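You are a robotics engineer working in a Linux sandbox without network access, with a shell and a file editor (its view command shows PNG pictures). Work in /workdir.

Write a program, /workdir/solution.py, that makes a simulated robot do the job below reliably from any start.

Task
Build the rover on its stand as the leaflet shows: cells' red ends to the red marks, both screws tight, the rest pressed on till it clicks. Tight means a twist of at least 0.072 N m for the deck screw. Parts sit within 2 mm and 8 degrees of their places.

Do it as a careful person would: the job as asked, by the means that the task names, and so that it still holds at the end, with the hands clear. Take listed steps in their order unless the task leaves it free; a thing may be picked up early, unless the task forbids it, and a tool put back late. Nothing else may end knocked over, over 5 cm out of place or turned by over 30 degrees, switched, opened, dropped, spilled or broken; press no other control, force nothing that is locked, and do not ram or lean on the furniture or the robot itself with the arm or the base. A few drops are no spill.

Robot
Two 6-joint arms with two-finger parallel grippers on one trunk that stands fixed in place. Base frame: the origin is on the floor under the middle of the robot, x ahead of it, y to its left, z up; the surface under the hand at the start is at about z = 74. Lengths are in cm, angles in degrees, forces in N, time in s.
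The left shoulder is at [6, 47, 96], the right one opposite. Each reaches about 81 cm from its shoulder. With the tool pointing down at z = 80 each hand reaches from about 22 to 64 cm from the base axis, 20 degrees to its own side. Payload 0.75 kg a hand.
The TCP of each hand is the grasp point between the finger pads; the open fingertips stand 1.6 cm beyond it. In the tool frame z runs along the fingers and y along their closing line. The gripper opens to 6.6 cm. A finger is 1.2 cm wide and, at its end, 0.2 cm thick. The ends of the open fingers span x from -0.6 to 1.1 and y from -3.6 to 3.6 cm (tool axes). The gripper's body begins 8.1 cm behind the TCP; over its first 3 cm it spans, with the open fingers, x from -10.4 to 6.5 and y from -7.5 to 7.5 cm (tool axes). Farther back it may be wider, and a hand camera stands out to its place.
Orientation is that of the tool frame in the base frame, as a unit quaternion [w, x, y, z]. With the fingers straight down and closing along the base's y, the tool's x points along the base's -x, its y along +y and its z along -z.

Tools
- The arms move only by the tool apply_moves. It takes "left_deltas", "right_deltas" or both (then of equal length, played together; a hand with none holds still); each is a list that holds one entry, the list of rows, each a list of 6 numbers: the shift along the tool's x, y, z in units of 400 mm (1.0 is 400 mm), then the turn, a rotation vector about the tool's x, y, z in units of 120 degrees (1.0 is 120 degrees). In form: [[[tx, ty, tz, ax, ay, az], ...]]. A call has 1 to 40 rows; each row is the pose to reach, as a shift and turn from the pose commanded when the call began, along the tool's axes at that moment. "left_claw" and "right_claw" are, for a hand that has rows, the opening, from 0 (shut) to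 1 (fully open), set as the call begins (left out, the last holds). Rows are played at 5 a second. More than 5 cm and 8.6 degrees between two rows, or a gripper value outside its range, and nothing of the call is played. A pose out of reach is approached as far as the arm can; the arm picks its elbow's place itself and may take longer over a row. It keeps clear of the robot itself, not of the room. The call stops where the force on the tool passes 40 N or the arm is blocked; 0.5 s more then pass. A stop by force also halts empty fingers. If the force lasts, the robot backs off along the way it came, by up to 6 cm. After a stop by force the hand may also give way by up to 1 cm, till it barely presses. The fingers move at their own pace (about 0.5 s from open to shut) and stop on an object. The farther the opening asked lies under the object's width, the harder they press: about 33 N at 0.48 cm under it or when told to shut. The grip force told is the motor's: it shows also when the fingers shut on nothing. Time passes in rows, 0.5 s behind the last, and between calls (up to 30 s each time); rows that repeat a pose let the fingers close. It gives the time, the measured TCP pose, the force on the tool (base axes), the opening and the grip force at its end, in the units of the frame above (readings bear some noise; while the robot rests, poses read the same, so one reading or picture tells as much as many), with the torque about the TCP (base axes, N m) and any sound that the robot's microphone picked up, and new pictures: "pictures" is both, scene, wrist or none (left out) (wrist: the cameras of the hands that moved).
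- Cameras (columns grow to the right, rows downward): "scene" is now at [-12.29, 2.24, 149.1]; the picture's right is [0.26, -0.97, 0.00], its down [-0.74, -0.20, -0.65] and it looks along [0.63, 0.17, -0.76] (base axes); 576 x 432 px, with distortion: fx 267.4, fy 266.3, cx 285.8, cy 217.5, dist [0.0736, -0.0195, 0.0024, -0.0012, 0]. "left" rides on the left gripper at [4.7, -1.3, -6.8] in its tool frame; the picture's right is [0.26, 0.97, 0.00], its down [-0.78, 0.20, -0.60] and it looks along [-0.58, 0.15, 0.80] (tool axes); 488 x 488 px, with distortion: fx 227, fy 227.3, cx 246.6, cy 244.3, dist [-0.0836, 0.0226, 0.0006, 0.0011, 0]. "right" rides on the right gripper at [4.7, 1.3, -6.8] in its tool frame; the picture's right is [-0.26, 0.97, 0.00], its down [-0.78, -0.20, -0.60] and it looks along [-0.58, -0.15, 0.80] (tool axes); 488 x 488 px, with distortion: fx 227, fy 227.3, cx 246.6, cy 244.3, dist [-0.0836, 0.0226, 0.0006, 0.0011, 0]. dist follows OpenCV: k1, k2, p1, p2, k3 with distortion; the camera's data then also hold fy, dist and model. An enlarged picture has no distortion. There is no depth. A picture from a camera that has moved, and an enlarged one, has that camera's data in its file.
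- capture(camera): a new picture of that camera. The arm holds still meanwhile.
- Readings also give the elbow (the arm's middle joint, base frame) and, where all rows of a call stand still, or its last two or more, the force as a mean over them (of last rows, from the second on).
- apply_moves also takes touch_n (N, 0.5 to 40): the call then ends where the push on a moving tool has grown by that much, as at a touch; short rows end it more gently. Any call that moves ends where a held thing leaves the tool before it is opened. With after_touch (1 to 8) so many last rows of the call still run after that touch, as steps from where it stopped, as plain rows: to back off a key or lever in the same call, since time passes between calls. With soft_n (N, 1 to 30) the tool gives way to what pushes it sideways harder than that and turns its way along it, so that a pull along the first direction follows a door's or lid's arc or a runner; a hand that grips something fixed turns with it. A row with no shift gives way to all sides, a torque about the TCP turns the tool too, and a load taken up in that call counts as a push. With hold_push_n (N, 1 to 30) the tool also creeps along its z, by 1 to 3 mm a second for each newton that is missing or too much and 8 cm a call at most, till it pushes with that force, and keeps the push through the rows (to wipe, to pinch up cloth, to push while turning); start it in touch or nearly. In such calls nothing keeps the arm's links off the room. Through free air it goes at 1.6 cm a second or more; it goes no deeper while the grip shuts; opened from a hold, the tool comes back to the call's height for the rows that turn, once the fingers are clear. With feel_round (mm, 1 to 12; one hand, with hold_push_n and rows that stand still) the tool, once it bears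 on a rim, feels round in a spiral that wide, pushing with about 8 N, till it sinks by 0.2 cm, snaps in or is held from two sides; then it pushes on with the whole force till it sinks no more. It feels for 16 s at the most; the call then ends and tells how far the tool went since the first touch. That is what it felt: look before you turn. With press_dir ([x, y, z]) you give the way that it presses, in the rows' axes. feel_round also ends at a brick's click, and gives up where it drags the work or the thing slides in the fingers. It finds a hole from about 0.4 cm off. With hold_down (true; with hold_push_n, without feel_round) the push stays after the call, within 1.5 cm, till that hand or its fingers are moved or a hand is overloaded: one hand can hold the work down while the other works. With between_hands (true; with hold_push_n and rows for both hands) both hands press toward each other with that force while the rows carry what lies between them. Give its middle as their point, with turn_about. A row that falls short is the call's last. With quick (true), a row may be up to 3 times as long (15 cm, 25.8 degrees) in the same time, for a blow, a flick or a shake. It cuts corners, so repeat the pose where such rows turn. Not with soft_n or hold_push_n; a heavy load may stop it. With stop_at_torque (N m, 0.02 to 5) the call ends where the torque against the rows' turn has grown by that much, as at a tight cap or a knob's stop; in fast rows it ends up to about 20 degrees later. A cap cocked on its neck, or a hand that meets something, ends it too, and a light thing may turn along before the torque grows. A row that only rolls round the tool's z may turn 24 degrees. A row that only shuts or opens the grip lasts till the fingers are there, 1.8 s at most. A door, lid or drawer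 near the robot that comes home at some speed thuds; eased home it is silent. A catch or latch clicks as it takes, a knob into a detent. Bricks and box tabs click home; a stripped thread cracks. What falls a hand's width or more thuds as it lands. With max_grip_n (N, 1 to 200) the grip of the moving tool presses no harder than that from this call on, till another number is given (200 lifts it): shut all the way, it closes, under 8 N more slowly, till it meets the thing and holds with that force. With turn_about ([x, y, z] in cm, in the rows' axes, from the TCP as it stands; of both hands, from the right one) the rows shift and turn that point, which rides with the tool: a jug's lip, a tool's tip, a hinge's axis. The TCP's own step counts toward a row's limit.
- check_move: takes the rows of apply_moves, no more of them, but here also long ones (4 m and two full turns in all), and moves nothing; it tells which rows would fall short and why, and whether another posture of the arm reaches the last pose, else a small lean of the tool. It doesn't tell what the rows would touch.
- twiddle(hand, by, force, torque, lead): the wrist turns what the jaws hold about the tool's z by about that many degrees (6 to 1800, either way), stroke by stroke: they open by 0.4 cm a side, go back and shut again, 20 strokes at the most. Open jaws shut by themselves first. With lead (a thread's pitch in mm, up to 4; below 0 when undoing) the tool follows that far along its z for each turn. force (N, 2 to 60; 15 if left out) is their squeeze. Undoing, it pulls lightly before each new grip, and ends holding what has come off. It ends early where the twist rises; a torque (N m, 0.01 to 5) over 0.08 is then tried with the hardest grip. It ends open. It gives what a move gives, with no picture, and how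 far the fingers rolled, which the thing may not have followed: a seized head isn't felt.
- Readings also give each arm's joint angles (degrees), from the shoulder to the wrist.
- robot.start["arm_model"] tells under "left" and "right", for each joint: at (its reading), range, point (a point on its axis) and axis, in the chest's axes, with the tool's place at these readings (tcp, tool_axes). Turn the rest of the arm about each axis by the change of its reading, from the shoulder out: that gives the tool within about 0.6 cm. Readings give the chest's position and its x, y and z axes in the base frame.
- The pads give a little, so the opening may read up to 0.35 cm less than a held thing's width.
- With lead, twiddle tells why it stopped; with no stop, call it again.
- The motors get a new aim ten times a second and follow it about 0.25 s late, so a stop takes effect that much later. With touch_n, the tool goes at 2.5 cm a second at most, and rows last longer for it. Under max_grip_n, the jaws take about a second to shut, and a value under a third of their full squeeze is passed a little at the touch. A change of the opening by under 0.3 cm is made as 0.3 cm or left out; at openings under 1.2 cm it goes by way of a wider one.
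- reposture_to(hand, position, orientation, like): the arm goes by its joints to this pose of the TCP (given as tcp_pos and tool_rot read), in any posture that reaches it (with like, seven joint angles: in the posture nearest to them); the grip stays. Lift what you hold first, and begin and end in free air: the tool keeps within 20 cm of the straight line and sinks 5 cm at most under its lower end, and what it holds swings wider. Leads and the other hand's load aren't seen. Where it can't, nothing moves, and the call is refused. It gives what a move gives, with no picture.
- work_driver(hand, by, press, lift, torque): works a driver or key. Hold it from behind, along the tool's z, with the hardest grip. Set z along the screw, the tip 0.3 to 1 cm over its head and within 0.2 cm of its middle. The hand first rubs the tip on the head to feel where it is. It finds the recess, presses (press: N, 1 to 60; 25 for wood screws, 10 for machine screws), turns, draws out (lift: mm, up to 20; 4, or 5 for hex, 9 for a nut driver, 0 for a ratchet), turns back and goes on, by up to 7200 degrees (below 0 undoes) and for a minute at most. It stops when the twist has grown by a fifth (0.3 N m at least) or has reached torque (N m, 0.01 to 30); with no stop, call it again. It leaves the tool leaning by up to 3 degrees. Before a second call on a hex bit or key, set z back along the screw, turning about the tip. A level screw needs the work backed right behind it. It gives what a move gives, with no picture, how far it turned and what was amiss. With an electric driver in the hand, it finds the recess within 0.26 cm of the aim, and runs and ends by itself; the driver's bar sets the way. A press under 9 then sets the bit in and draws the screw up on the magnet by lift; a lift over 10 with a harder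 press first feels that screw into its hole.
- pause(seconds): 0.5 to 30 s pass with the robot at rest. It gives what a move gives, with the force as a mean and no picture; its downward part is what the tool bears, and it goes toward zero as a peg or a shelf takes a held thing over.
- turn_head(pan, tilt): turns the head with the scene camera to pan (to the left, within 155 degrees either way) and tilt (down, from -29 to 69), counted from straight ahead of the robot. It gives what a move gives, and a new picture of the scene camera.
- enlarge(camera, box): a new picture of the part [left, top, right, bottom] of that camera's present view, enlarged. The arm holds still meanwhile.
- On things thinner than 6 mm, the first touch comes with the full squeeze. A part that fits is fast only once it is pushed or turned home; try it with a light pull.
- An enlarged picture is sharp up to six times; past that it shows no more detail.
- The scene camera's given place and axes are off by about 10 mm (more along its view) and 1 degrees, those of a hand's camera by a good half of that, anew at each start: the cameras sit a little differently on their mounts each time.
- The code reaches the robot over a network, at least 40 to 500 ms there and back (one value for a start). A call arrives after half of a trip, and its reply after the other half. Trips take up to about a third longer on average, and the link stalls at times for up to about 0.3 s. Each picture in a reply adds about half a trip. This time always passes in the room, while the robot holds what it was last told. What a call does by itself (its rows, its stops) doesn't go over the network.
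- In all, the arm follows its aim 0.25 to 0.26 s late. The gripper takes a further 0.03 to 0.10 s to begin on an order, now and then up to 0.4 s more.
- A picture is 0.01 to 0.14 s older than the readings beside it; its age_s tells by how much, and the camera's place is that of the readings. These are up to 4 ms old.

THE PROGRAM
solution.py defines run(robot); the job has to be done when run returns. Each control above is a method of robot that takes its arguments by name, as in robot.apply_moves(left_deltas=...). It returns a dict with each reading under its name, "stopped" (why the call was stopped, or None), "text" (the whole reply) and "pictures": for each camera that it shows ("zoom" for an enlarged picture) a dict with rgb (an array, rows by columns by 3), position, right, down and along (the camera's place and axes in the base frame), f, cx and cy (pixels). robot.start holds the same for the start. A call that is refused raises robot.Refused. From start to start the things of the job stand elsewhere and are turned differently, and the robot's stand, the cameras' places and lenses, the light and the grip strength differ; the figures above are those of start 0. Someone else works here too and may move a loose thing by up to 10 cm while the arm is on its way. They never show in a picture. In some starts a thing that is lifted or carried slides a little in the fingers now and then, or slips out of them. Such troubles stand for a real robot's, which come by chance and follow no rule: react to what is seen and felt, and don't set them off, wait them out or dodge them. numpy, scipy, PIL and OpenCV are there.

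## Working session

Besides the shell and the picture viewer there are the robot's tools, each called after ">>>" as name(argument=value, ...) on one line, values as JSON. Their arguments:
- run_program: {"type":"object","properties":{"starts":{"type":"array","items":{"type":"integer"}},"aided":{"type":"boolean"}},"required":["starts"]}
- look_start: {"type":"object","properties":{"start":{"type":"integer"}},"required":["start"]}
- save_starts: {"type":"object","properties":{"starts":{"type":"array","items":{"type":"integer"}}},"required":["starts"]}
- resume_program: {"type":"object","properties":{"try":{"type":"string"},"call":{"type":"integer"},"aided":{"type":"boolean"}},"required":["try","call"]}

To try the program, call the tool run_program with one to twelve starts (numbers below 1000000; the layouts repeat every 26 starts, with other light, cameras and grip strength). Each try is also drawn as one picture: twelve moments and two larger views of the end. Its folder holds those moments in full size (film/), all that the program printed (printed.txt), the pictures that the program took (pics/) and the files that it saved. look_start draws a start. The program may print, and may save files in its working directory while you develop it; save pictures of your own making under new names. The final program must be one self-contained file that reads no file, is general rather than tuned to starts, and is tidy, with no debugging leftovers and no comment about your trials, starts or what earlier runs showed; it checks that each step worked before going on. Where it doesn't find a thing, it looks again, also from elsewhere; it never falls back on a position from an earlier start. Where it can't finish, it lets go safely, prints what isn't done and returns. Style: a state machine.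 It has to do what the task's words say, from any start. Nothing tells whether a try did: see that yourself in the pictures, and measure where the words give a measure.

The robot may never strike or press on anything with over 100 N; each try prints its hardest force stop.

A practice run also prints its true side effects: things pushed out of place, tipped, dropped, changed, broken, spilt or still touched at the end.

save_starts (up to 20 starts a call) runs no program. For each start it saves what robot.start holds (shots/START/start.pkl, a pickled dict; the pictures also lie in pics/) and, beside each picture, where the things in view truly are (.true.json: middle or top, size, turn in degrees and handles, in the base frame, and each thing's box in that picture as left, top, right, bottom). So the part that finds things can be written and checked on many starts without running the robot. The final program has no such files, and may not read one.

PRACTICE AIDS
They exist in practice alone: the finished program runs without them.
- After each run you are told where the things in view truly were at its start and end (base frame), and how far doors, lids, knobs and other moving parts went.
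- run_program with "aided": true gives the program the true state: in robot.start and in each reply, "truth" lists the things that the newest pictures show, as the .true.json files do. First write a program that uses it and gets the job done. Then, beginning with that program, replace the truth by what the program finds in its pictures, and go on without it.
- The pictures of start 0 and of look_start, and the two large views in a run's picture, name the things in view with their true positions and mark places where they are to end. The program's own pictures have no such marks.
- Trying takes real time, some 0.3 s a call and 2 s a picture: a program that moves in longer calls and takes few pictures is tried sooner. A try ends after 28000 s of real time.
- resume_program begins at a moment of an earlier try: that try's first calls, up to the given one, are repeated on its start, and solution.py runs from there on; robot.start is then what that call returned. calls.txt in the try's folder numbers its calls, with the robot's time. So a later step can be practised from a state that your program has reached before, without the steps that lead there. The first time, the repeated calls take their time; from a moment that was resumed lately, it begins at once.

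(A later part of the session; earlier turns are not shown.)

```bash
cd /workdir && cat src/e_arm.py
```

```text
# ---------------------------------------------------------------- cameras and arms

class Trouble(Exception):
    """A step did not work out."""


def camera_pose(picture):
    return pose(np.c_[picture["right"], picture["down"], picture["along"]], picture["position"])


class Camera:
    def __init__(self, robot, name):
        first = robot.start["pictures"][name]
        self.robot, self.name, self.tint = robot, name, table_tint(first["rgb"])
        self.size, self.focal = np.array(first["rgb"].shape[1::-1]), first["f"]
        self.centre, self.bulge = np.array([first["cx"], first["cy"]]), first.get("dist", (0, 0))

    def enlarged(self, slopes):
        """An enlarged picture that holds the rays (x, y, 1) with these slopes."""
        slopes = np.clip(slopes, -1.3, 1.3)
        r2 = (slopes ** 2).sum(1, keepdims=True)
        pixels = slopes * (1 + self.bulge[0] * r2 + self.bulge[1] * r2 ** 2) * self.focal + self.centre
        low, high = np.clip(pixels.min(0), 0, self.size), np.clip(pixels.max(0), 0, self.size)
        half = self.size / 2 * np.clip(((high - low) / self.size).max(), 1 / 6, 0.96)
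        middle = np.clip((low + high) / 2, half, self.size - half)
        window = [int(round(v)) for v in np.r_[middle - half, middle + half]]
        return self.robot.enlarge(camera=self.name, box=window)["pictures"]["zoom"]

    def look(self, eye, points, margin):
        """A view of points, with a margin (cm) round them."""
        seen = apply(inv(eye), points)
        depth = np.maximum(seen[:, 2:], 0.5)
        picture = self.enlarged(np.vstack([(seen[:, :2] + m) / depth for m in (-margin, margin)]))
        return View(balanced(picture["rgb"], self.tint), picture["f"], (picture["cx"] - 0.5, picture["cy"] - 0.5), eye)


FULL_OPENING = 6.6
TIPS = shift(0.3, 0, 1.7)  # the frame of the fingertips in that of the tool
STIFFNESS = np.radians([185.0, 200, 325, 63, 70, 20])  # N m a degree
HAND_MIDDLE = np.array([0, 0, -10.0])
FAST, SLOW = (4.0, 7.0), (0.5, 2.0)  # cm and degrees a row

# What is learnt about an arm from pictures: where its base stands, the zeros of its joints, how the camera sits,
# what is left over at the present place, and how the load sits in the fingers.
BASE, ZEROS, MOUNT, LOCAL, GRIP = (np.arange(6) + 6 * k for k in range(5))
DOUBTS = np.array([(1.3, 1.3, 0.3, 0.3, 0.3, 0.8), (0.7, 0.4, 0.4, 3.5, 1.5, 2.2), (0.35, 0.35, 0.6, 0.5, 0.6, 0.6),
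                   (0.025, 0.025, 0.025, 0.08, 0.08, 0.08), (0, 0, 0, 0, 0, 0)])

# How far the motors stop short of their aims: by a bias and a band of friction, both growing with the hand's lever.
BIAS, BIAS_RATE = np.array([(0, 0.13, -0.31, 0, 0, 0), (0, 3.17, 0, 4.6, 2.5, 0)])
BAND, BAND_RATE = np.array([(0.14, 0.33, 0.33, 0.14, 0.15, 0.16), (0, 1.58, 0, 0, 0, 0)])
SCATTER = np.array([0.15, 0.25, 0.3, 0.45, 0.4, 0.45])

# Spheres that cover the hand, in the frame of the fingertips. Those of the fingers, mostly mere points, move with them.
HAND_SPHERES = np.array([(0, y, -11.5, 2.1) for y in (-5.8, -2.9, 0, 2.9, 5.8)] + [
    (-0.2, 0, -15, 3.8), (-0.2, 0, -18.5, 3.6), (-5.2, 0, -14, 2.6), (-8.3, 0, -13.2, 2.8), (3.8, 0, -12.5, 2.4),
    (4.5, -1.3, -9.5, 1.6), (4.5, 1.3, -9.5, 1.6)])
FINGER_SPHERES = np.array([(x, y, -back, 0) for back in (0, 0.4, 0.9, 1.5, 2.2, 3, 4)
                           for x in np.linspace(-0.5 - 0.365 * back, 0.5 + 0.195 * back, 3 if back < 2 else 4)
                           for y in (0.103 * back, 0.143 + 0.448 * back)]
                          + [(x, 1.7, -back, 1.4) for back in (5.8, 8) for x in (-1.6, 0.6)])


def hand_spheres(tips, opening):
    """Centres (..., n, 3) and radii of the spheres of a hand at poses (..., 4, 4) of its fingertips."""
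    local = np.vstack([HAND_SPHERES, FINGER_SPHERES, FINGER_SPHERES * [1, -1, 1, 1]])
    sides = np.repeat([0, 0.5, -0.5], [len(HAND_SPHERES), len(FINGER_SPHERES), len(FINGER_SPHERES)])
    centres = local[:, :3] + (np.asarray(opening)[..., None] * sides)[..., None] * EY
    return centres @ np.swapaxes(tips[..., :3, :3], -1, -2) + tips[..., None, :3, 3], local[:, 3]


class Arm:
    """One arm. Its joints are the motors' angles; its poses are those of the true fingertips on the bench."""

    def __init__(self, robot, hand):
        self.robot, self.hand, self.camera = robot, hand, Camera(robot, hand)
        self.state, self.doubt = np.zeros(DOUBTS.size), np.diag(DOUBTS.ravel() ** 2)
        self.bias, self.band, self.weight = BIAS.copy(), BAND.copy(), 0.0
        self.joints, self.load, self.seat, self.in_step, self.parked = None, None, np.eye(4), False, False
        self.shut, self.heard = False, ""
        self.read(robot.start)
        self.aim = self.reading
        self.mount = inv(self.reading @ TIPS) @ camera_pose(robot.start["pictures"][hand])

    def read(self, reply):
        w, x, y, z = reply[self.hand + "_tool_rot"]
        self.reading = pose(Rotation.from_quat([x, y, z, w]).as_matrix(), reply[self.hand + "_tcp_pos"])
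        self.opening, self.heard = reply[self.hand + "_gripper_width"], self.heard + str(reply.get("heard") or "")
        rough = np.delete(reply[self.hand + "_joint angles"], 2).astype(float)
        weights = 1 / np.repeat([0.012, 0.06], 3)
        slopes = rates(functools.partial(forward, self.hand), rough, np.zeros(3)) * weights[:, None]
        left_over = step_to(forward(self.hand, rough), self.reading, np.zeros(3)) * weights
        joints = rough + np.linalg.solve(slopes.T @ slopes + np.eye(6) / 0.03 ** 2, slopes.T @ left_over)
        if self.joints is not None:
            self.forget(np.exp(-norm(joints - self.joints) / 60))
        self.joints = joints

    def forget(self, kept):
        """What was left over at one place holds less at another."""
        fade = np.ones(len(self.state))
        fade[LOCAL] = kept
        self.state = self.state * fade
        self.doubt = self.doubt * np.outer(fade, fade) + np.diag(DOUBTS.ravel() ** 2 * (1 - fade ** 2))

    def shaken(self, point):
        """The work, to which the arm's base is reckoned, may have slid a little about a point."""
        arm = SHOULDER[self.hand] - point
        ways = np.array([(0.1, 0, 0, 0, 0, 0), (0, 0.1, 0, 0, 0, 0), np.r_[np.radians(np.cross(EZ, arm)), EZ] * 0.6])
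        self.doubt[np.ix_(BASE, BASE)] += ways.T @ ways

    def carry(self, load, seat=np.eye(4), doubts=np.zeros(6)):
        """Notes what the fingers hold, where, and how well that is known."""
        self.load, self.seat = load, seat
        self.state[GRIP] = self.doubt[GRIP] = self.doubt[:, GRIP] = 0
        self.doubt[GRIP, GRIP] = np.square(doubts)

    def base(self, state):
        return nudged(np.eye(4), SHOULDER[self.hand], state[BASE])

    def tips(self, joints=None, state=None):
        joints, state = self.joints if joints is None else joints, self.state if state is None else state
        return self.base(state) @ forward(self.hand, joints + state[ZEROS]) @ TIPS @ exp6(state[LOCAL])

    def solve(self, tips):
        """The joints for poses of the fingertips; NaN out of reach."""
        return inverse(self.hand, inv(self.base(self.state)) @ tips @ inv(TIPS @ exp6(self.state[LOCAL]))) - self.state[ZEROS]

    def lens(self, state):
        return self.mount @ exp6(state[MOUNT])

    def eye(self, state=None):
        state = self.state if state is None else state
        return self.tips(None, state) @ self.lens(state)

    def held(self, state=None):
        """The pose of the load in the frame of the fingertips."""
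        return nudged(self.seat, np.zeros(3), (self.state if state is None else state)[GRIP])

    def spread(self, predict, point):
        slopes = rates(predict, self.state, point)
        return slopes @ self.doubt @ slopes.T

    def learn(self, predict, seen, information, point, floor=(0.01, 0.1)):
        """Takes in that a pose, which depends on the state, was seen."""
        slopes = rates(predict, self.state, point)
        noise = np.linalg.inv(information + 1e-4 * np.eye(6)) + np.diag(np.repeat(floor, 3) ** 2)
        gain = np.linalg.solve(slopes @ self.doubt @ slopes.T + noise, slopes @ self.doubt).T
        self.state = self.state + gain @ step_to(predict(self.state), seen, point)
        self.doubt = self.doubt - gain @ slopes @ self.doubt

    def touches(self, predict, point, way, short):
        """Takes in that a point of a pose has met something, though it seemed to be short of it along a way."""
        seen = predict(self.state)
        information = np.zeros((6, 6))
        information[:3, :3] = np.outer(way, way) / 0.04 ** 2
        self.learn(predict, shift(*way * short) @ seen, information, point)

    def fingers(self):
        """The fingers as (shape, pose) pairs."""
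        return [(Shape(solids), self.tips()) for solids in finger_solids(self.opening)]

    def hiding(self):
        """The fingers and their load as (shape, pose) pairs."""
        return self.fingers() + ([(self.load.shape, self.tips() @ self.held())] if self.load else [])

    def spheres(self, joints, opening=None, loaded=True):
        """Centres (..., n, 3) and radii of spheres that cover the arm and its load."""
        tips, (elbow, wrist) = self.tips(joints), links(self.hand, joints)[:2]
        centres, radii = hand_spheres(tips, self.opening if opening is None else opening)
        limbs = [wrist + (elbow - wrist) * share for share in np.linspace(0, 1, 7)]
        limbs += [elbow + (SHOULDER[self.hand] - elbow) * share for share in (0.17, 0.34, 0.5)]
        load = apply(self.held(), self.load.shape.hull) if self.load and loaded else np.zeros((0, 3))
        load = load @ np.swapaxes(tips[..., :3, :3], -1, -2) + tips[..., None, :3, 3]
        return (np.concatenate([centres, np.stack(limbs, -2), load], -2),
                np.r_[radii, np.full(len(limbs), 4.0), np.zeros(load.shape[-2])])

    def yielding(self, joints, force, point=np.zeros(3)):
        """How far the aims have to lie beyond the joints to give a force at a point of the fingertips' frame."""
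        return joint_torques(self.hand, joints, apply(TIPS, point), force) / STIFFNESS

    def aims(self, joints, ways):
        """The aims that bring the motors to these joints as they turn these ways."""
        lever = joint_torques(self.hand, joints, HAND_MIDDLE, EZ)
        return (joints + self.bias + BIAS_RATE * lever + (self.band + BAND_RATE * abs(lever)) * ways
                + self.yielding(joints, self.weight * EZ))

    def note_lags(self, aim, ways, travel):
        """Learns from where the motors came to rest after a move through free air."""
        miss = aim - self.aims(self.joints, ways)
        if abs(miss).max() > 4:
            self.in_step = False
            raise Trouble(f"the {self.hand} arm did not get where it was sent")
        usual = np.clip(miss, -SCATTER, SCATTER)
        self.bias += (0.8 * (miss - usual) + (0.15 if travel > 5 else 0.3) * usual) * abs(ways)
        self.band = np.clip(self.band + 0.05 * usual * ways, 0.6 * BAND, 1.5 * BAND)

    def play(self, aims, opening=None, **options):
        """Sends tool poses as rows."""
        steps = np.concatenate([self.aim[None], aims])
        parts = np.ceil(path_lengths(steps, 4.9, 8.4) + 1e-6).astype(int)
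        aims = np.concatenate([between(a, b, n + 1)[1:] for a, b, n in zip(steps, steps[1:], parts)])
        if opening is not None:
            self.shut = opening == 0
            options[self.hand + "_claw"] = float(np.clip(opening / FULL_OPENING, 0, 1))
        for some in np.array_split(aims, -(-len(aims) // 40)):
            rows = [(log6(inv(self.aim) @ t) / np.repeat([40, 120], 3)).tolist() for t in some]
            reply = self.robot.apply_moves(**{self.hand + "_deltas": [rows]}, **options)
            self.read(reply)
            self.aim = some[-1]
            if reply["stopped"]:
                self.aim, self.in_step = self.reading, False
                raise Trouble(f"the {self.hand} arm was stopped: {reply['stopped']}")

    def paced(self, path, pace):
        """Joints for the rows along a path, with a gentle start and end."""
        lengths = np.maximum(path_lengths(forward(self.hand, path), *pace), abs(np.diff(path, axis=0)).max(1) / 10)
        along = np.r_[0, np.cumsum(lengths + 1e-9)]
        marks = along[-1] - np.array([0.5, 0.15, 0])
        if marks[0] > 0.6:
            marks = np.r_[np.linspace(0.4, marks[0], int(np.ceil(marks[0] - 0.4)) + 1)[:-1], marks]
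        return np.transpose([np.interp(marks[marks > 0], along, column) for column in path.T])

    def follow(self, paths, pace=FAST, opening=None, free=True):
        """Moves along paths of joints, making up for the motors' friction."""
        before = self.joints
        rows = np.vstack([self.paced(path, pace) for path in paths])
        ways = np.tanh(np.diff(np.vstack([before, rows]), axis=0) / 0.004)
        aims = self.aims(np.vstack([before, rows, rows[[-1, -1]]]), np.vstack([0.7 * ways[0], ways, ways[[-1, -1]]]))
        self.play(forward(self.hand, aims), opening)
        if free:
            steady = ways[-1] * (ways[-3:] * ways[-1] > 0.8).all(0)
            self.note_lags(aims[-1], steady, norm(self.joints - before))

    def line(self, goal, start=None):
        """The joints on the straight way of the fingertips to a pose."""
        start = self.tips() if start is None else start
        path = self.solve(between(start, goal, int(path_lengths(np.array([start, goal]), 0.5, 2)[0]) + 3))
        if joint_margin(path).min() < -2:
            raise Trouble(f"the {self.hand} arm can't reach")
        return path

    def slide(self, goal, pace=SLOW, **options):
        self.follow([self.line(goal)], pace, **options)

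    def settle(self, goal, within=(0.06, 0.5)):
        """Brings the fingertips to a pose close by, until the motors read it."""
        for _ in range(4):
            if path_lengths(np.array([self.tips(), goal]), *within)[0] < 1:
                break
            self.slide(goal)

    def push(self, goal, first, last, point, rows=4):
        """With the fingertips held up near a pose, changes the force that a point of their frame gives."""
        joints = self.solve(goal)
        yields = self.yielding(joints, np.linspace(first, last, rows + 1)[[*range(1, rows + 1), -1]], point)
        self.play(forward(self.hand, self.aims(joints, np.tanh(yields / 0.2)) + yields))

    def feel(self, way, force, width):
        """Feels round for a fit in a spiral of a width (mm), then pushes home."""
        direction = (self.base(self.state) @ self.aim)[:3, :3].T @ way
        reply = self.robot.apply_moves(**{self.hand + "_deltas": [[[0] * 6] * 3]}, hold_push_n=force, feel_round=width,
                                       press_dir=direction.tolist())
        self.read(reply)
        self.renew_aim()

    def relax(self):
        """Takes back any push."""
        self.play(np.array([forward(self.hand, self.aims(self.joints, np.zeros(6)))] * 2))

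    def set_opening(self, opening, **options):
        self.play(np.array([self.aim] * 4), opening, **options)

    def renew_aim(self):
        """Gives the arm an aim that is known outright: to stay where it is."""
        self.bias = BIAS.copy()
        aim = forward(self.hand, self.aims(self.joints, np.zeros(6)))
        x, y, z, w = Rotation.from_matrix(aim[:3, :3]).as_quat().tolist()
        self.read(self.robot.reposture_to(hand=self.hand, position=aim[:3, 3].tolist(), orientation=[w, x, y, z],
                                          like=np.insert(self.joints, 2, 0).tolist()))
        self.aim, self.in_step = aim, True
```

```bash
cd /workdir && cat src/f_bench.py
```

```text
# ---------------------------------------------------------------- the bench

class Thing:
    def __init__(self, kind, t, shape=None, margin=0.0):
        self.kind, self.pose, self.shape, self.margin = kind, t, shape or SHAPES[kind], margin
        self.inspected, self.perched, self.vetted, self.shifts = False, False, False, 0

    @property
    def centre(self):
        return apply(self.pose, self.shape.centre)

    @property
    def points(self):
        return apply(self.pose, self.shape.hull)


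class Spheres:
    """A shape that is made of spheres, to keep clear of."""

    def __init__(self, centres, radii):
        self.centres, self.radii = centres, radii
        self.points = np.vstack([centres - radii[:, None], centres + radii[:, None]])

    def distance(self, points):
        return (cdist(points, self.centres) - self.radii).min(1)


def obstacles(arm, joints, opening=None):
    """An arm and its load at some joints, as things for the other arm to keep clear of."""
    centres, radii = arm.spheres(joints, opening, False)
    load = [Thing(arm.load.kind, arm.tips(joints) @ arm.held(), margin=0.5)] if arm.load else []
    return [Thing("arm", np.eye(4), Spheres(centres, radii + 0.7))] + load


def drawn(things):
    return [(thing.shape, thing.pose) for thing in things]


def gaps(things, centres, radii=0.0, most=3.0):
    """How far spheres (..., 3) are from the nearest of the things."""
    flat, radii = centres.reshape(-1, 3), np.broadcast_to(radii, centres.shape[:-1]).ravel()
    out = np.full(len(flat), most)
    for thing in things:
        points = apply(thing.pose, thing.shape.points)
        near = np.arange(len(flat))
        for axis, low, high in zip(range(3), points.min(0), points.max(0)):
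            near = near[abs(flat[near, axis] - (low + high) / 2) - thing.margin < (high - low) / 2 + radii[near] + out[near]]
        if len(near):
            distances = thing.shape.distance(apply(inv(thing.pose), flat[near]))
            out[near] = np.minimum(out[near], distances - radii[near] - thing.margin)
    return out.reshape(centres.shape[:-1])


def sweep(hand, start, goal):
    """The joints on a way between two postures: straight for the tool if the arm can do that."""
    joints = np.linspace(start, goal, int(abs(goal - start) @ [0.6, 0.6, 0.4, 0.25, 0.25, 0.15]) + 3)
    tools = forward(hand, joints)
    tools[:, :3, 3] = np.linspace(tools[0, :3, 3], tools[-1, :3, 3], len(tools))
    straight = inverse(hand, tools)
    least = min(0, joint_margin(start), joint_margin(goal)) - 0.01
    return straight if joint_margin(straight).min() > least and abs(np.diff(straight, axis=0)).max() < 6 else joints


GRIP_DOUBTS, SLID_DOUBTS = np.array([(0.15, 0.04, 0.15, 1.5, 4, 1.5), (0.6, 0.04, 0.6, 3, 18, 3)])


class Bench:
    """What is known about the things on the bench, and how the arms get round them."""

    def __init__(self, robot):
        self.robot, self.scene, self.eye = robot, Camera(robot, "scene"), None
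        self.arms = [Arm(robot, hand) for hand in HANDS]
        self.fixtures = [Thing("platform", np.eye(4), margin=2.2)]
        self.fixtures += [Thing("turret", shift(*SHOULDER[hand]), margin=2.2) for hand in HANDS]
        self.loose, self.fitted, self.built, self.outline, self.holder, self.driver = [], [], None, None, None, None
        self.random = np.random.default_rng(0)

    @property
    def rover(self):
        return self.fitted[0].pose

    def other(self, arm):
        return self.arms[arm is self.arms[0]]

    def hiding(self, arm):
        """What of the arms may hide things from a hand's camera."""
        return arm.hiding() + ([] if self.other(arm).parked else self.other(arm).hiding())

    def things(self, without=()):
        return [thing for thing in self.fixtures + self.fitted + self.loose if thing not in without]

    def inside(self, places):
        """How far places lie within the part of the table on which the job is laid out."""
        return -(places[..., :2] @ self.outline[:, :2].T + self.outline[:, 2]).max(-1)

    @staticmethod
    def allowed(places):
        return (places[:, 0] > 17) & (places[:, 0] < 80) & (abs(places[:, 1]) < 70)

    def overview(self):
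        """One large view of the bench, put together from enlarged pictures of the scene camera."""
        focal, centre, image = 1200.0, np.array([1020.0, 620.0]), np.zeros((1000, 2040, 3), np.float32)

        def spread_out(picture, slopes):
            source = np.float32(slopes * picture["f"] + [picture["cx"] - 0.5, picture["cy"] - 0.5])
            return cv2.remap(picture["rgb"], source, None, cv2.INTER_CUBIC, borderMode=cv2.BORDER_REPLICATE)

        whole = self.scene.enlarged((np.array([(0, 0), (2040, 1000)]) - centre) / focal)
        for left, top in itertools.product(range(0, 2040, 510), range(0, 1000, 334)):
            tile = image[top:top + 334, left:left + 510]
            slopes = (np.dstack(np.meshgrid(*map(np.arange, tile.shape[1::-1]))) + [left, top] - centre) / focal
            picture = self.scene.enlarged(np.array([slopes[y, x] - 0.02 * np.array([2 * x + 1, 2 * y + 1])
                                                    for x in (0, -1) for y in (0, -1)]))
            tile[:] = spread_out(picture, slopes)
            tile *= np.median((spread_out(whole, slopes[::4, ::4]).sum(2) + 1.0) / (tile[::4, ::4].sum(2) + 1))
        view = View(image, focal, centre, camera_pose(picture) if self.eye is None else self.eye)
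        (left, top), (right, bottom) = view.pixels([(62, 30, TABLE_TOP), (32, -15, TABLE_TOP)]).astype(int)
        middle = image[top:bottom, left:right]
        self.scene.tint = table_tint(middle)
        view.image = image * np.float32(balanced(middle, self.scene.tint).mean((0, 1)) / middle.mean((0, 1)))
        return view

    def best_of(self, view, kind, guess_lists, reach, spread, least):
        fits = [locate(view, SHAPES[kind], guesses, reach, spread, drawn(self.things())) for guesses in guess_lists]
        best = max(filter(None, fits), key=lambda fit: fit.score, default=None)
        if not best or best.score < least:
            raise Trouble(f"the {kind} is not in sight")
        return best.pose

    def find_station(self, view):
        """Finds the chassis, levels the view by it, and finds the things that stay where they are."""
        del self.fixtures[3:], self.fitted[:]
        height = TABLE_TOP + PLATE_HEIGHT
        places = seeds(view, "teal", 9, height, drawn(self.things()), self.allowed, 4)
        seen = self.best_of(view, "chassis", [
            [shift(*place + (view.eye[:3, 3] - place) * nearer) @ spin(0, 0, yaw) for yaw in range(-110, -69, 5)
             for nearer in (-0.03, 0, 0.03)] for place in places], 5, (3, 3, 3, 1, 1, 3), 0.6)
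        place = view.ground(view.pixels(seen[None, :3, 3]), height)[0]
        rover = shift(*place) @ spin(0, 0, rotvec(seen)[2])
        self.eye = view.eye = rover @ inv(seen) @ view.eye
        self.add_to_rover(Thing("chassis", rover))
        self.fixtures.append(Thing("stand", rover))
        self.fixtures.append(Thing("leaflet", self.best_of(view, "leaflet", [
            [rover @ shift(x, y, -PLATE_HEIGHT) @ spin(0, 0, yaw) for yaw in range(-28, 29, 4)]
            for x in (-9, 0, 9) for y in (19, 28)], 7, (3, 3, 0.3, 0.5, 0.5, 3), 0.1)))
        places = seeds(view, "red", 7, TABLE_TOP + 18, drawn(self.things()), lambda p: p[:, 0] < 80, 3)
        holder = self.best_of(view, "driver in holder", [yawed([np.eye(4)], place, 8) for place in places],
                              4, (3, 3, 0.3, 0.5, 0.5, 10), 0.5)
        self.holder, self.driver = Thing("holder", holder), Thing("driver", holder @ IN_HOLDER)
        self.fixtures += [self.holder, self.driver]

    def candidates(self, view, kind, count, rests, least, hiding=()):
        """Up to so many parts of a kind that a view shows and that are not known yet, the likeliest first."""
        small = kind == "screw"
        solid_things = [thing for thing in self.things() if thing.kind != "lump" or small]
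        fits, found = [], []

        def allowed(places):
            return self.allowed(places) & (gaps(solid_things, places) > (0.9 if small else -9))

        for fit in search(view, kind, rests, drawn(self.things()) + list(hiding), allowed, count + 14):
            part = Thing(kind, laid(kind, fit.pose))
            seen = view.pixels(apply(fit.pose, part.shape.centre[None]))
            part.pose[:3, 3] += view.ground(seen, part.centre[2])[0] - part.centre
            if fit.score > least and gaps(solid_things, part.points).min() > (0.5 if small else -0.5):
                fits.append((fit.score, part))
                found = []
                for score, other in sorted(fits, key=lambda pair: -pair[0]):
                    if all(norm(other.centre - rival.centre) > 1 for _, rival in found):
                        found.append((score, other))
                if not small and sum(score > 0.8 for score, _ in found) >= count:
                    break
        return [part for _, part in found[:count]]

    def perched_candidates(self, view, kind, hiding):
        """Parts of a kind that a view shows lying anyhow, on the table or on other things, the likeliest first."""
        shape, things, eye = SHAPES[kind], self.things(), view.eye[:3, 3]
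        others, found = drawn(things) + hiding, []
        flat = np.array(yawed(RESTS[kind], (0, 0), 5))[:, :3, :3]
        tipped = Rotation.from_rotvec(self.random.normal(0, 0.25, (400, 3))).as_matrix() @ self.random.choice(flat, 400)
        turns = np.vstack([tipped, Rotation.random(300, self.random).as_matrix()])
        outlines = (shape.hull - shape.centre) @ np.swapaxes(turns, 1, 2)
        for place in seeds(view, LOOKS[kind][0], patch_size(shape), TABLE_TOP, others, self.allowed, 3, True):
            centres = place + np.arange(0, 14, 0.3)[:, None] * unit(eye - place)
            points = centres[:, None, None] + outlines[:, ::2]
            sunk = np.minimum(gaps(things, points, most=0.1), points[..., 2] - TABLE_TOP).min(2) < -0.15
            lowest = np.minimum(len(centres) - sunk[::-1].argmax(0), len(centres) - 1) * sunk.any(0)
            guesses = [pose(rot, centres[k] - rot @ shape.centre) for rot, k in zip(turns, lowest)]
            fit = locate(view, shape, guesses, 0.3 + 0.6 * shape.radius, (2, 2, 1, 15, 15, 15), others, 12)
            if fit and fit.score > 0.5 and fit.share > 0.3:
                found.append((fit.score, Thing(kind, fit.pose)))
                found[-1][1].perched = True
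        return [part for _, part in sorted(found, key=lambda pair: -pair[0])]

    def missing(self, kind):
        return KIT[kind] - sum(thing.kind == kind for thing in self.things() + [arm.load for arm in self.arms if arm.load])

    def survey(self, view):
        """Finds the loose parts afresh."""
        self.loose = []
        self.fixtures = [thing for thing in self.fixtures if thing.kind != "lump"]
        for rests, least in ((USUAL_RESTS, 0.6), (RESTS, 0.52)):
            for kind in KIT:
                if kind == "bumper" and rests is USUAL_RESTS:
                    self.fixtures += [Thing("lump", np.eye(4), shape, -0.2)
                                      for shape in lumps(view, drawn(self.things()), self.allowed)]
                if self.missing(kind) > 0:
                    self.loose += self.candidates(view, kind, self.missing(kind), rests[kind], least)
        if self.outline is None:
            self.outline = ConvexHull(np.vstack([thing.points[:, :2] for thing in self.things()[3:]])).equations

    def room(self, arm, joints, opening=None, without=()):
        """The least distance of an arm, at joints (..., 6), from the table, the things and the other arm."""
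        other, (centres, radii) = self.other(arm), arm.spheres(joints, opening)
        things = self.things(without) + ([] if other.parked else obstacles(other, other.joints))
        return np.minimum(gaps(things, centres, radii), centres[..., 2] - radii - TABLE_TOP).min(-1)

    def route(self, arm, goal, opening=None):
        """Paths that lead an arm to a posture, clear of everything; a load is kept low and over the table."""
        ends = np.array([arm.joints, goal])
        end_room, end_places = self.room(arm, ends, opening), arm.tips(ends)[:, :3, 3]

        def spare(joints, wanted):
            away = np.linalg.norm(arm.tips(joints)[:, None, :3, 3] - end_places, axis=2)
            return self.room(arm, joints, opening) - np.minimum(wanted, (end_room - 0.15 + 0.15 * away).min(1))

        lifted = [arm.solve(shift(0, 0, up) @ tips) for tips in arm.tips(ends) for up in (2, 5, 10)]
        leaning = [q - (0, lean, 0, 0, 0, 0) for q in np.linspace(*ends, 5) for lean in (3, 7, 13, 21, 32)]
        stray = ends[0] + self.random.random((60, 6)) * (goal - ends[0]) + self.random.normal(
            (0, -12, 0, 0, 0, 0), (10, 12, 15, 25, 20, 25), (60, 6))
        ways = np.vstack([lifted, leaning, stray])
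        ways = ways[joint_margin(ways) > 2]
        for wanted in (2.0, 1.0, 0.3):
            nodes = np.vstack([ends, ways[spare(ways, wanted) > 0]])
            places = arm.tips(nodes)[:, :3, 3]
            costs = np.linalg.norm(places[:, None] - places, axis=2) + 0.1 * abs(nodes[:, None] - nodes).sum(2) + 2
            if arm.load:
                costs[:, 2:] += np.maximum(places[2:, 2] - end_places[:, 2].max(), 0) + 20 * (self.inside(places[2:]) < 0)
            queue, reached = [(0.0, 0.0, [0])], {}
            for _ in range(400):
                while queue and queue[0][2][-1] in reached:
                    heapq.heappop(queue)
                if not queue:
                    break
                _, spent, trail = heapq.heappop(queue)
                last = trail[-1]
                path = sweep(arm.hand, nodes[trail[-2]], nodes[last]) if last else None
                if last and spare(path, wanted).min() < 0:
                    continue
                reached[last] = path
                if last == 1:
                    return [reached[k] for k in trail[1:]]
                for k in set(range(len(nodes))) - set(reached):
                    heapq.heappush(queue, (spent + costs[last, k] + costs[k, 1], spent + costs[last, k], trail + [k]))
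        raise Trouble(f"there is no free way for the {arm.hand} arm")

    def go(self, arm, joints, opening=None):
        widest = arm.opening if opening is None else max(opening, arm.opening)
        paths = self.route(arm, joints, widest)
        arm.parked = False
        arm.follow(paths, opening=opening)

    def park(self, arm):
        """Takes an arm out of the way and out of the scene camera's sight."""
        rest = inverse(arm.hand, shift(32, SHOULDER[arm.hand][1] * 50 / 47, 112) @ spin(0, 180, 0))
        if not arm.parked:
            arm.follow(self.route(arm, rest) if self.fitted else [sweep(arm.hand, arm.joints, rest)])
        if not arm.in_step:
            arm.renew_aim()
        arm.parked = True

    def viewpoints(self, arm, point, distances, tilts=(0, 20, 40, 55)):
        """Free postures in which the fingers point at a place from some way off."""
        turns = [spin(0, 0, way) @ spin(0, 180 - tilt, 0) @ spin(0, 0, roll) for tilt in tilts
                 for way in range(0, 360 if tilt else 1, 30) for roll in range(0, 360, 30)]
        joints = arm.solve(np.array([shift(*point) @ t @ shift(0, 0, -d) for t in turns for d in distances]))
        joints = joints[(joint_margin(joints) > 8) & (joints[:, 2] > 30)]
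        return joints[self.room(arm, joints) > 2.5]

    def go_and_face(self, arm, point, distances, like=None):
        """Brings a hand's camera to bear on a point, in a posture like a given one."""
        joints = self.viewpoints(arm, point, distances)
        if not len(joints):
            raise Trouble(f"the {arm.hand} arm can't get a view")
        like = arm.joints if like is None else like
        self.go(arm, joints[(np.linalg.norm(joints - like, axis=1) + 100 * arm.tips(joints)[:, 2, 2]).argmin()])

    def see_fingers(self, arm):
        """Learns how a hand's camera sits from where it shows the fingertips."""
        (shape, tips), eye = arm.fingers()[0], arm.eye()

        def predict(state):
            return eye @ inv(arm.lens(state))

        view = arm.camera.look(eye, apply(tips, shape.points), 0.8)
        fit = locate(view, shape, [tips], 1.0, arm.spread(predict, shape.centre) + np.diag([0.01] * 3 + [0.1] * 3),
                     arm.fingers()[1:])
        if fit and fit.score > 0.6:
            arm.learn(predict, fit.pose, fit.information, shape.centre, (0.03, 0.5))

    def see(self, arm, shape, predict, points, hiding, least, view=None):
        """Finds a shape whose pose depends on what is known of an arm, and learns from it. Gives the fit, or None."""
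        expected = predict(arm.state)
        spread = 2 * arm.spread(predict, shape.centre) + np.diag([0.03] * 3 + [0.3] * 3)
        reach = min(2 * np.sqrt(np.trace(spread[:3, :3])), 5)
        view = view or arm.camera.look(arm.eye(), points, min(reach, 3))
        for count, tries in ((6, 3), (24, 8)):
            steps = [np.zeros(6), *self.random.multivariate_normal(np.zeros(6), spread, count)]
            fit = locate(view, shape, [nudged(expected, apply(expected, shape.centre), step) for step in steps],
                         reach, spread, hiding, tries, True)
            if fit and fit.score > 0.78:
                break
        if not fit or fit.score < least:
            return None
        arm.learn(predict, fit.pose, fit.information, shape.centre, (0.012, 0.05 + 0.6 / shape.radius))
        return fit

    def see_rover(self, arm, view=None):
        """Learns where an arm is from a view of the rover."""
        eye, rover = arm.eye(), self.rover
        return self.see(arm, self.built, lambda state: eye @ inv(arm.eye(state)) @ rover, apply(rover, self.built.hull),
                        self.hiding(arm) + drawn(self.loose), 0.62, view)

    def see_load(self, arm, view=None, doubts=GRIP_DOUBTS):
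        """Learns how the load sits in the fingers."""
        eye, shape = arm.eye(), arm.load.shape
        arm.carry(arm.load, arm.held(), doubts)
        return self.see(arm, shape, lambda state: eye @ inv(arm.lens(state)) @ arm.held(state),
                        apply(arm.tips() @ arm.held(), shape.hull), arm.fingers() + drawn(self.things()), 0.42, view)

    def see_bit(self, arm, view=None):
        """Learns where the tip of the driver in the fingers is."""
        eye, driver = arm.eye(), arm.tips() @ arm.held()
        return self.see(arm, SHAPES["bit"], lambda state: eye @ inv(arm.lens(state)) @ arm.held(state),
                        apply(driver, SHAPES["bit"].hull), arm.fingers() + [(SHAPES["handle"], driver)], 0.3, view)

    def see_part(self, arm, part, reach):
        """Finds a loose part anew within a reach of where it was; a wide reach allows for any turn. True if it is there."""
        eye, shape, kind = arm.eye(), part.shape, part.kind
        view = arm.camera.look(eye, part.points, reach + 0.4)
        guesses, slope = [part.pose], 10 if part.perched else 6 if kind in PROPPED else 1.5
        if reach > 1 and not part.perched:
            guesses += yawed(RESTS[kind], part.centre, 10 if shape.radius > 4 else 15)
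        fit = locate(view, shape, guesses, reach, (reach, reach, 0.3 + 0.4 * part.perched, slope, slope, 10),
                     arm.fingers() + drawn(self.things([part])), 6)
        if not fit or fit.score < 0.48 or fit.share < 0.25:
            return False
        seen, rest = inv(eye) @ fit.pose, laid(kind, fit.pose)
        part.perched &= path_lengths(np.array([rest, fit.pose]), 0.4, 8)[0] > 1
        if part.perched or kind in PROPPED:
            part.pose = fit.pose
        else:
            doubt = np.diag(np.square([30, 30, 1.0 if kind == "screw" else 0.08, 1.5, 1.5, 90]))
            doubt += np.linalg.inv(fit.information + 1e-4 * np.eye(6))
            arm.learn(lambda state: eye @ inv(arm.eye(state)) @ rest, fit.pose, np.linalg.inv(doubt), shape.centre)
            part.pose = laid(kind, arm.eye() @ seen)
            ray = apply(arm.eye() @ seen, shape.centre) - arm.eye()[:3, 3]
            part.pose[:3, 3] += arm.eye()[:3, 3] + ray * (part.centre[2] - arm.eye()[2, 3]) / ray[2] - part.centre
        part.inspected = True
        return True

    def add_to_rover(self, part):
        self.fitted.append(part)
        self.built = Shape([piece for thing in self.fitted if thing.kind != "screw"
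                            for piece in moved(inv(self.rover) @ thing.pose, SOLIDS[thing.kind])])
```

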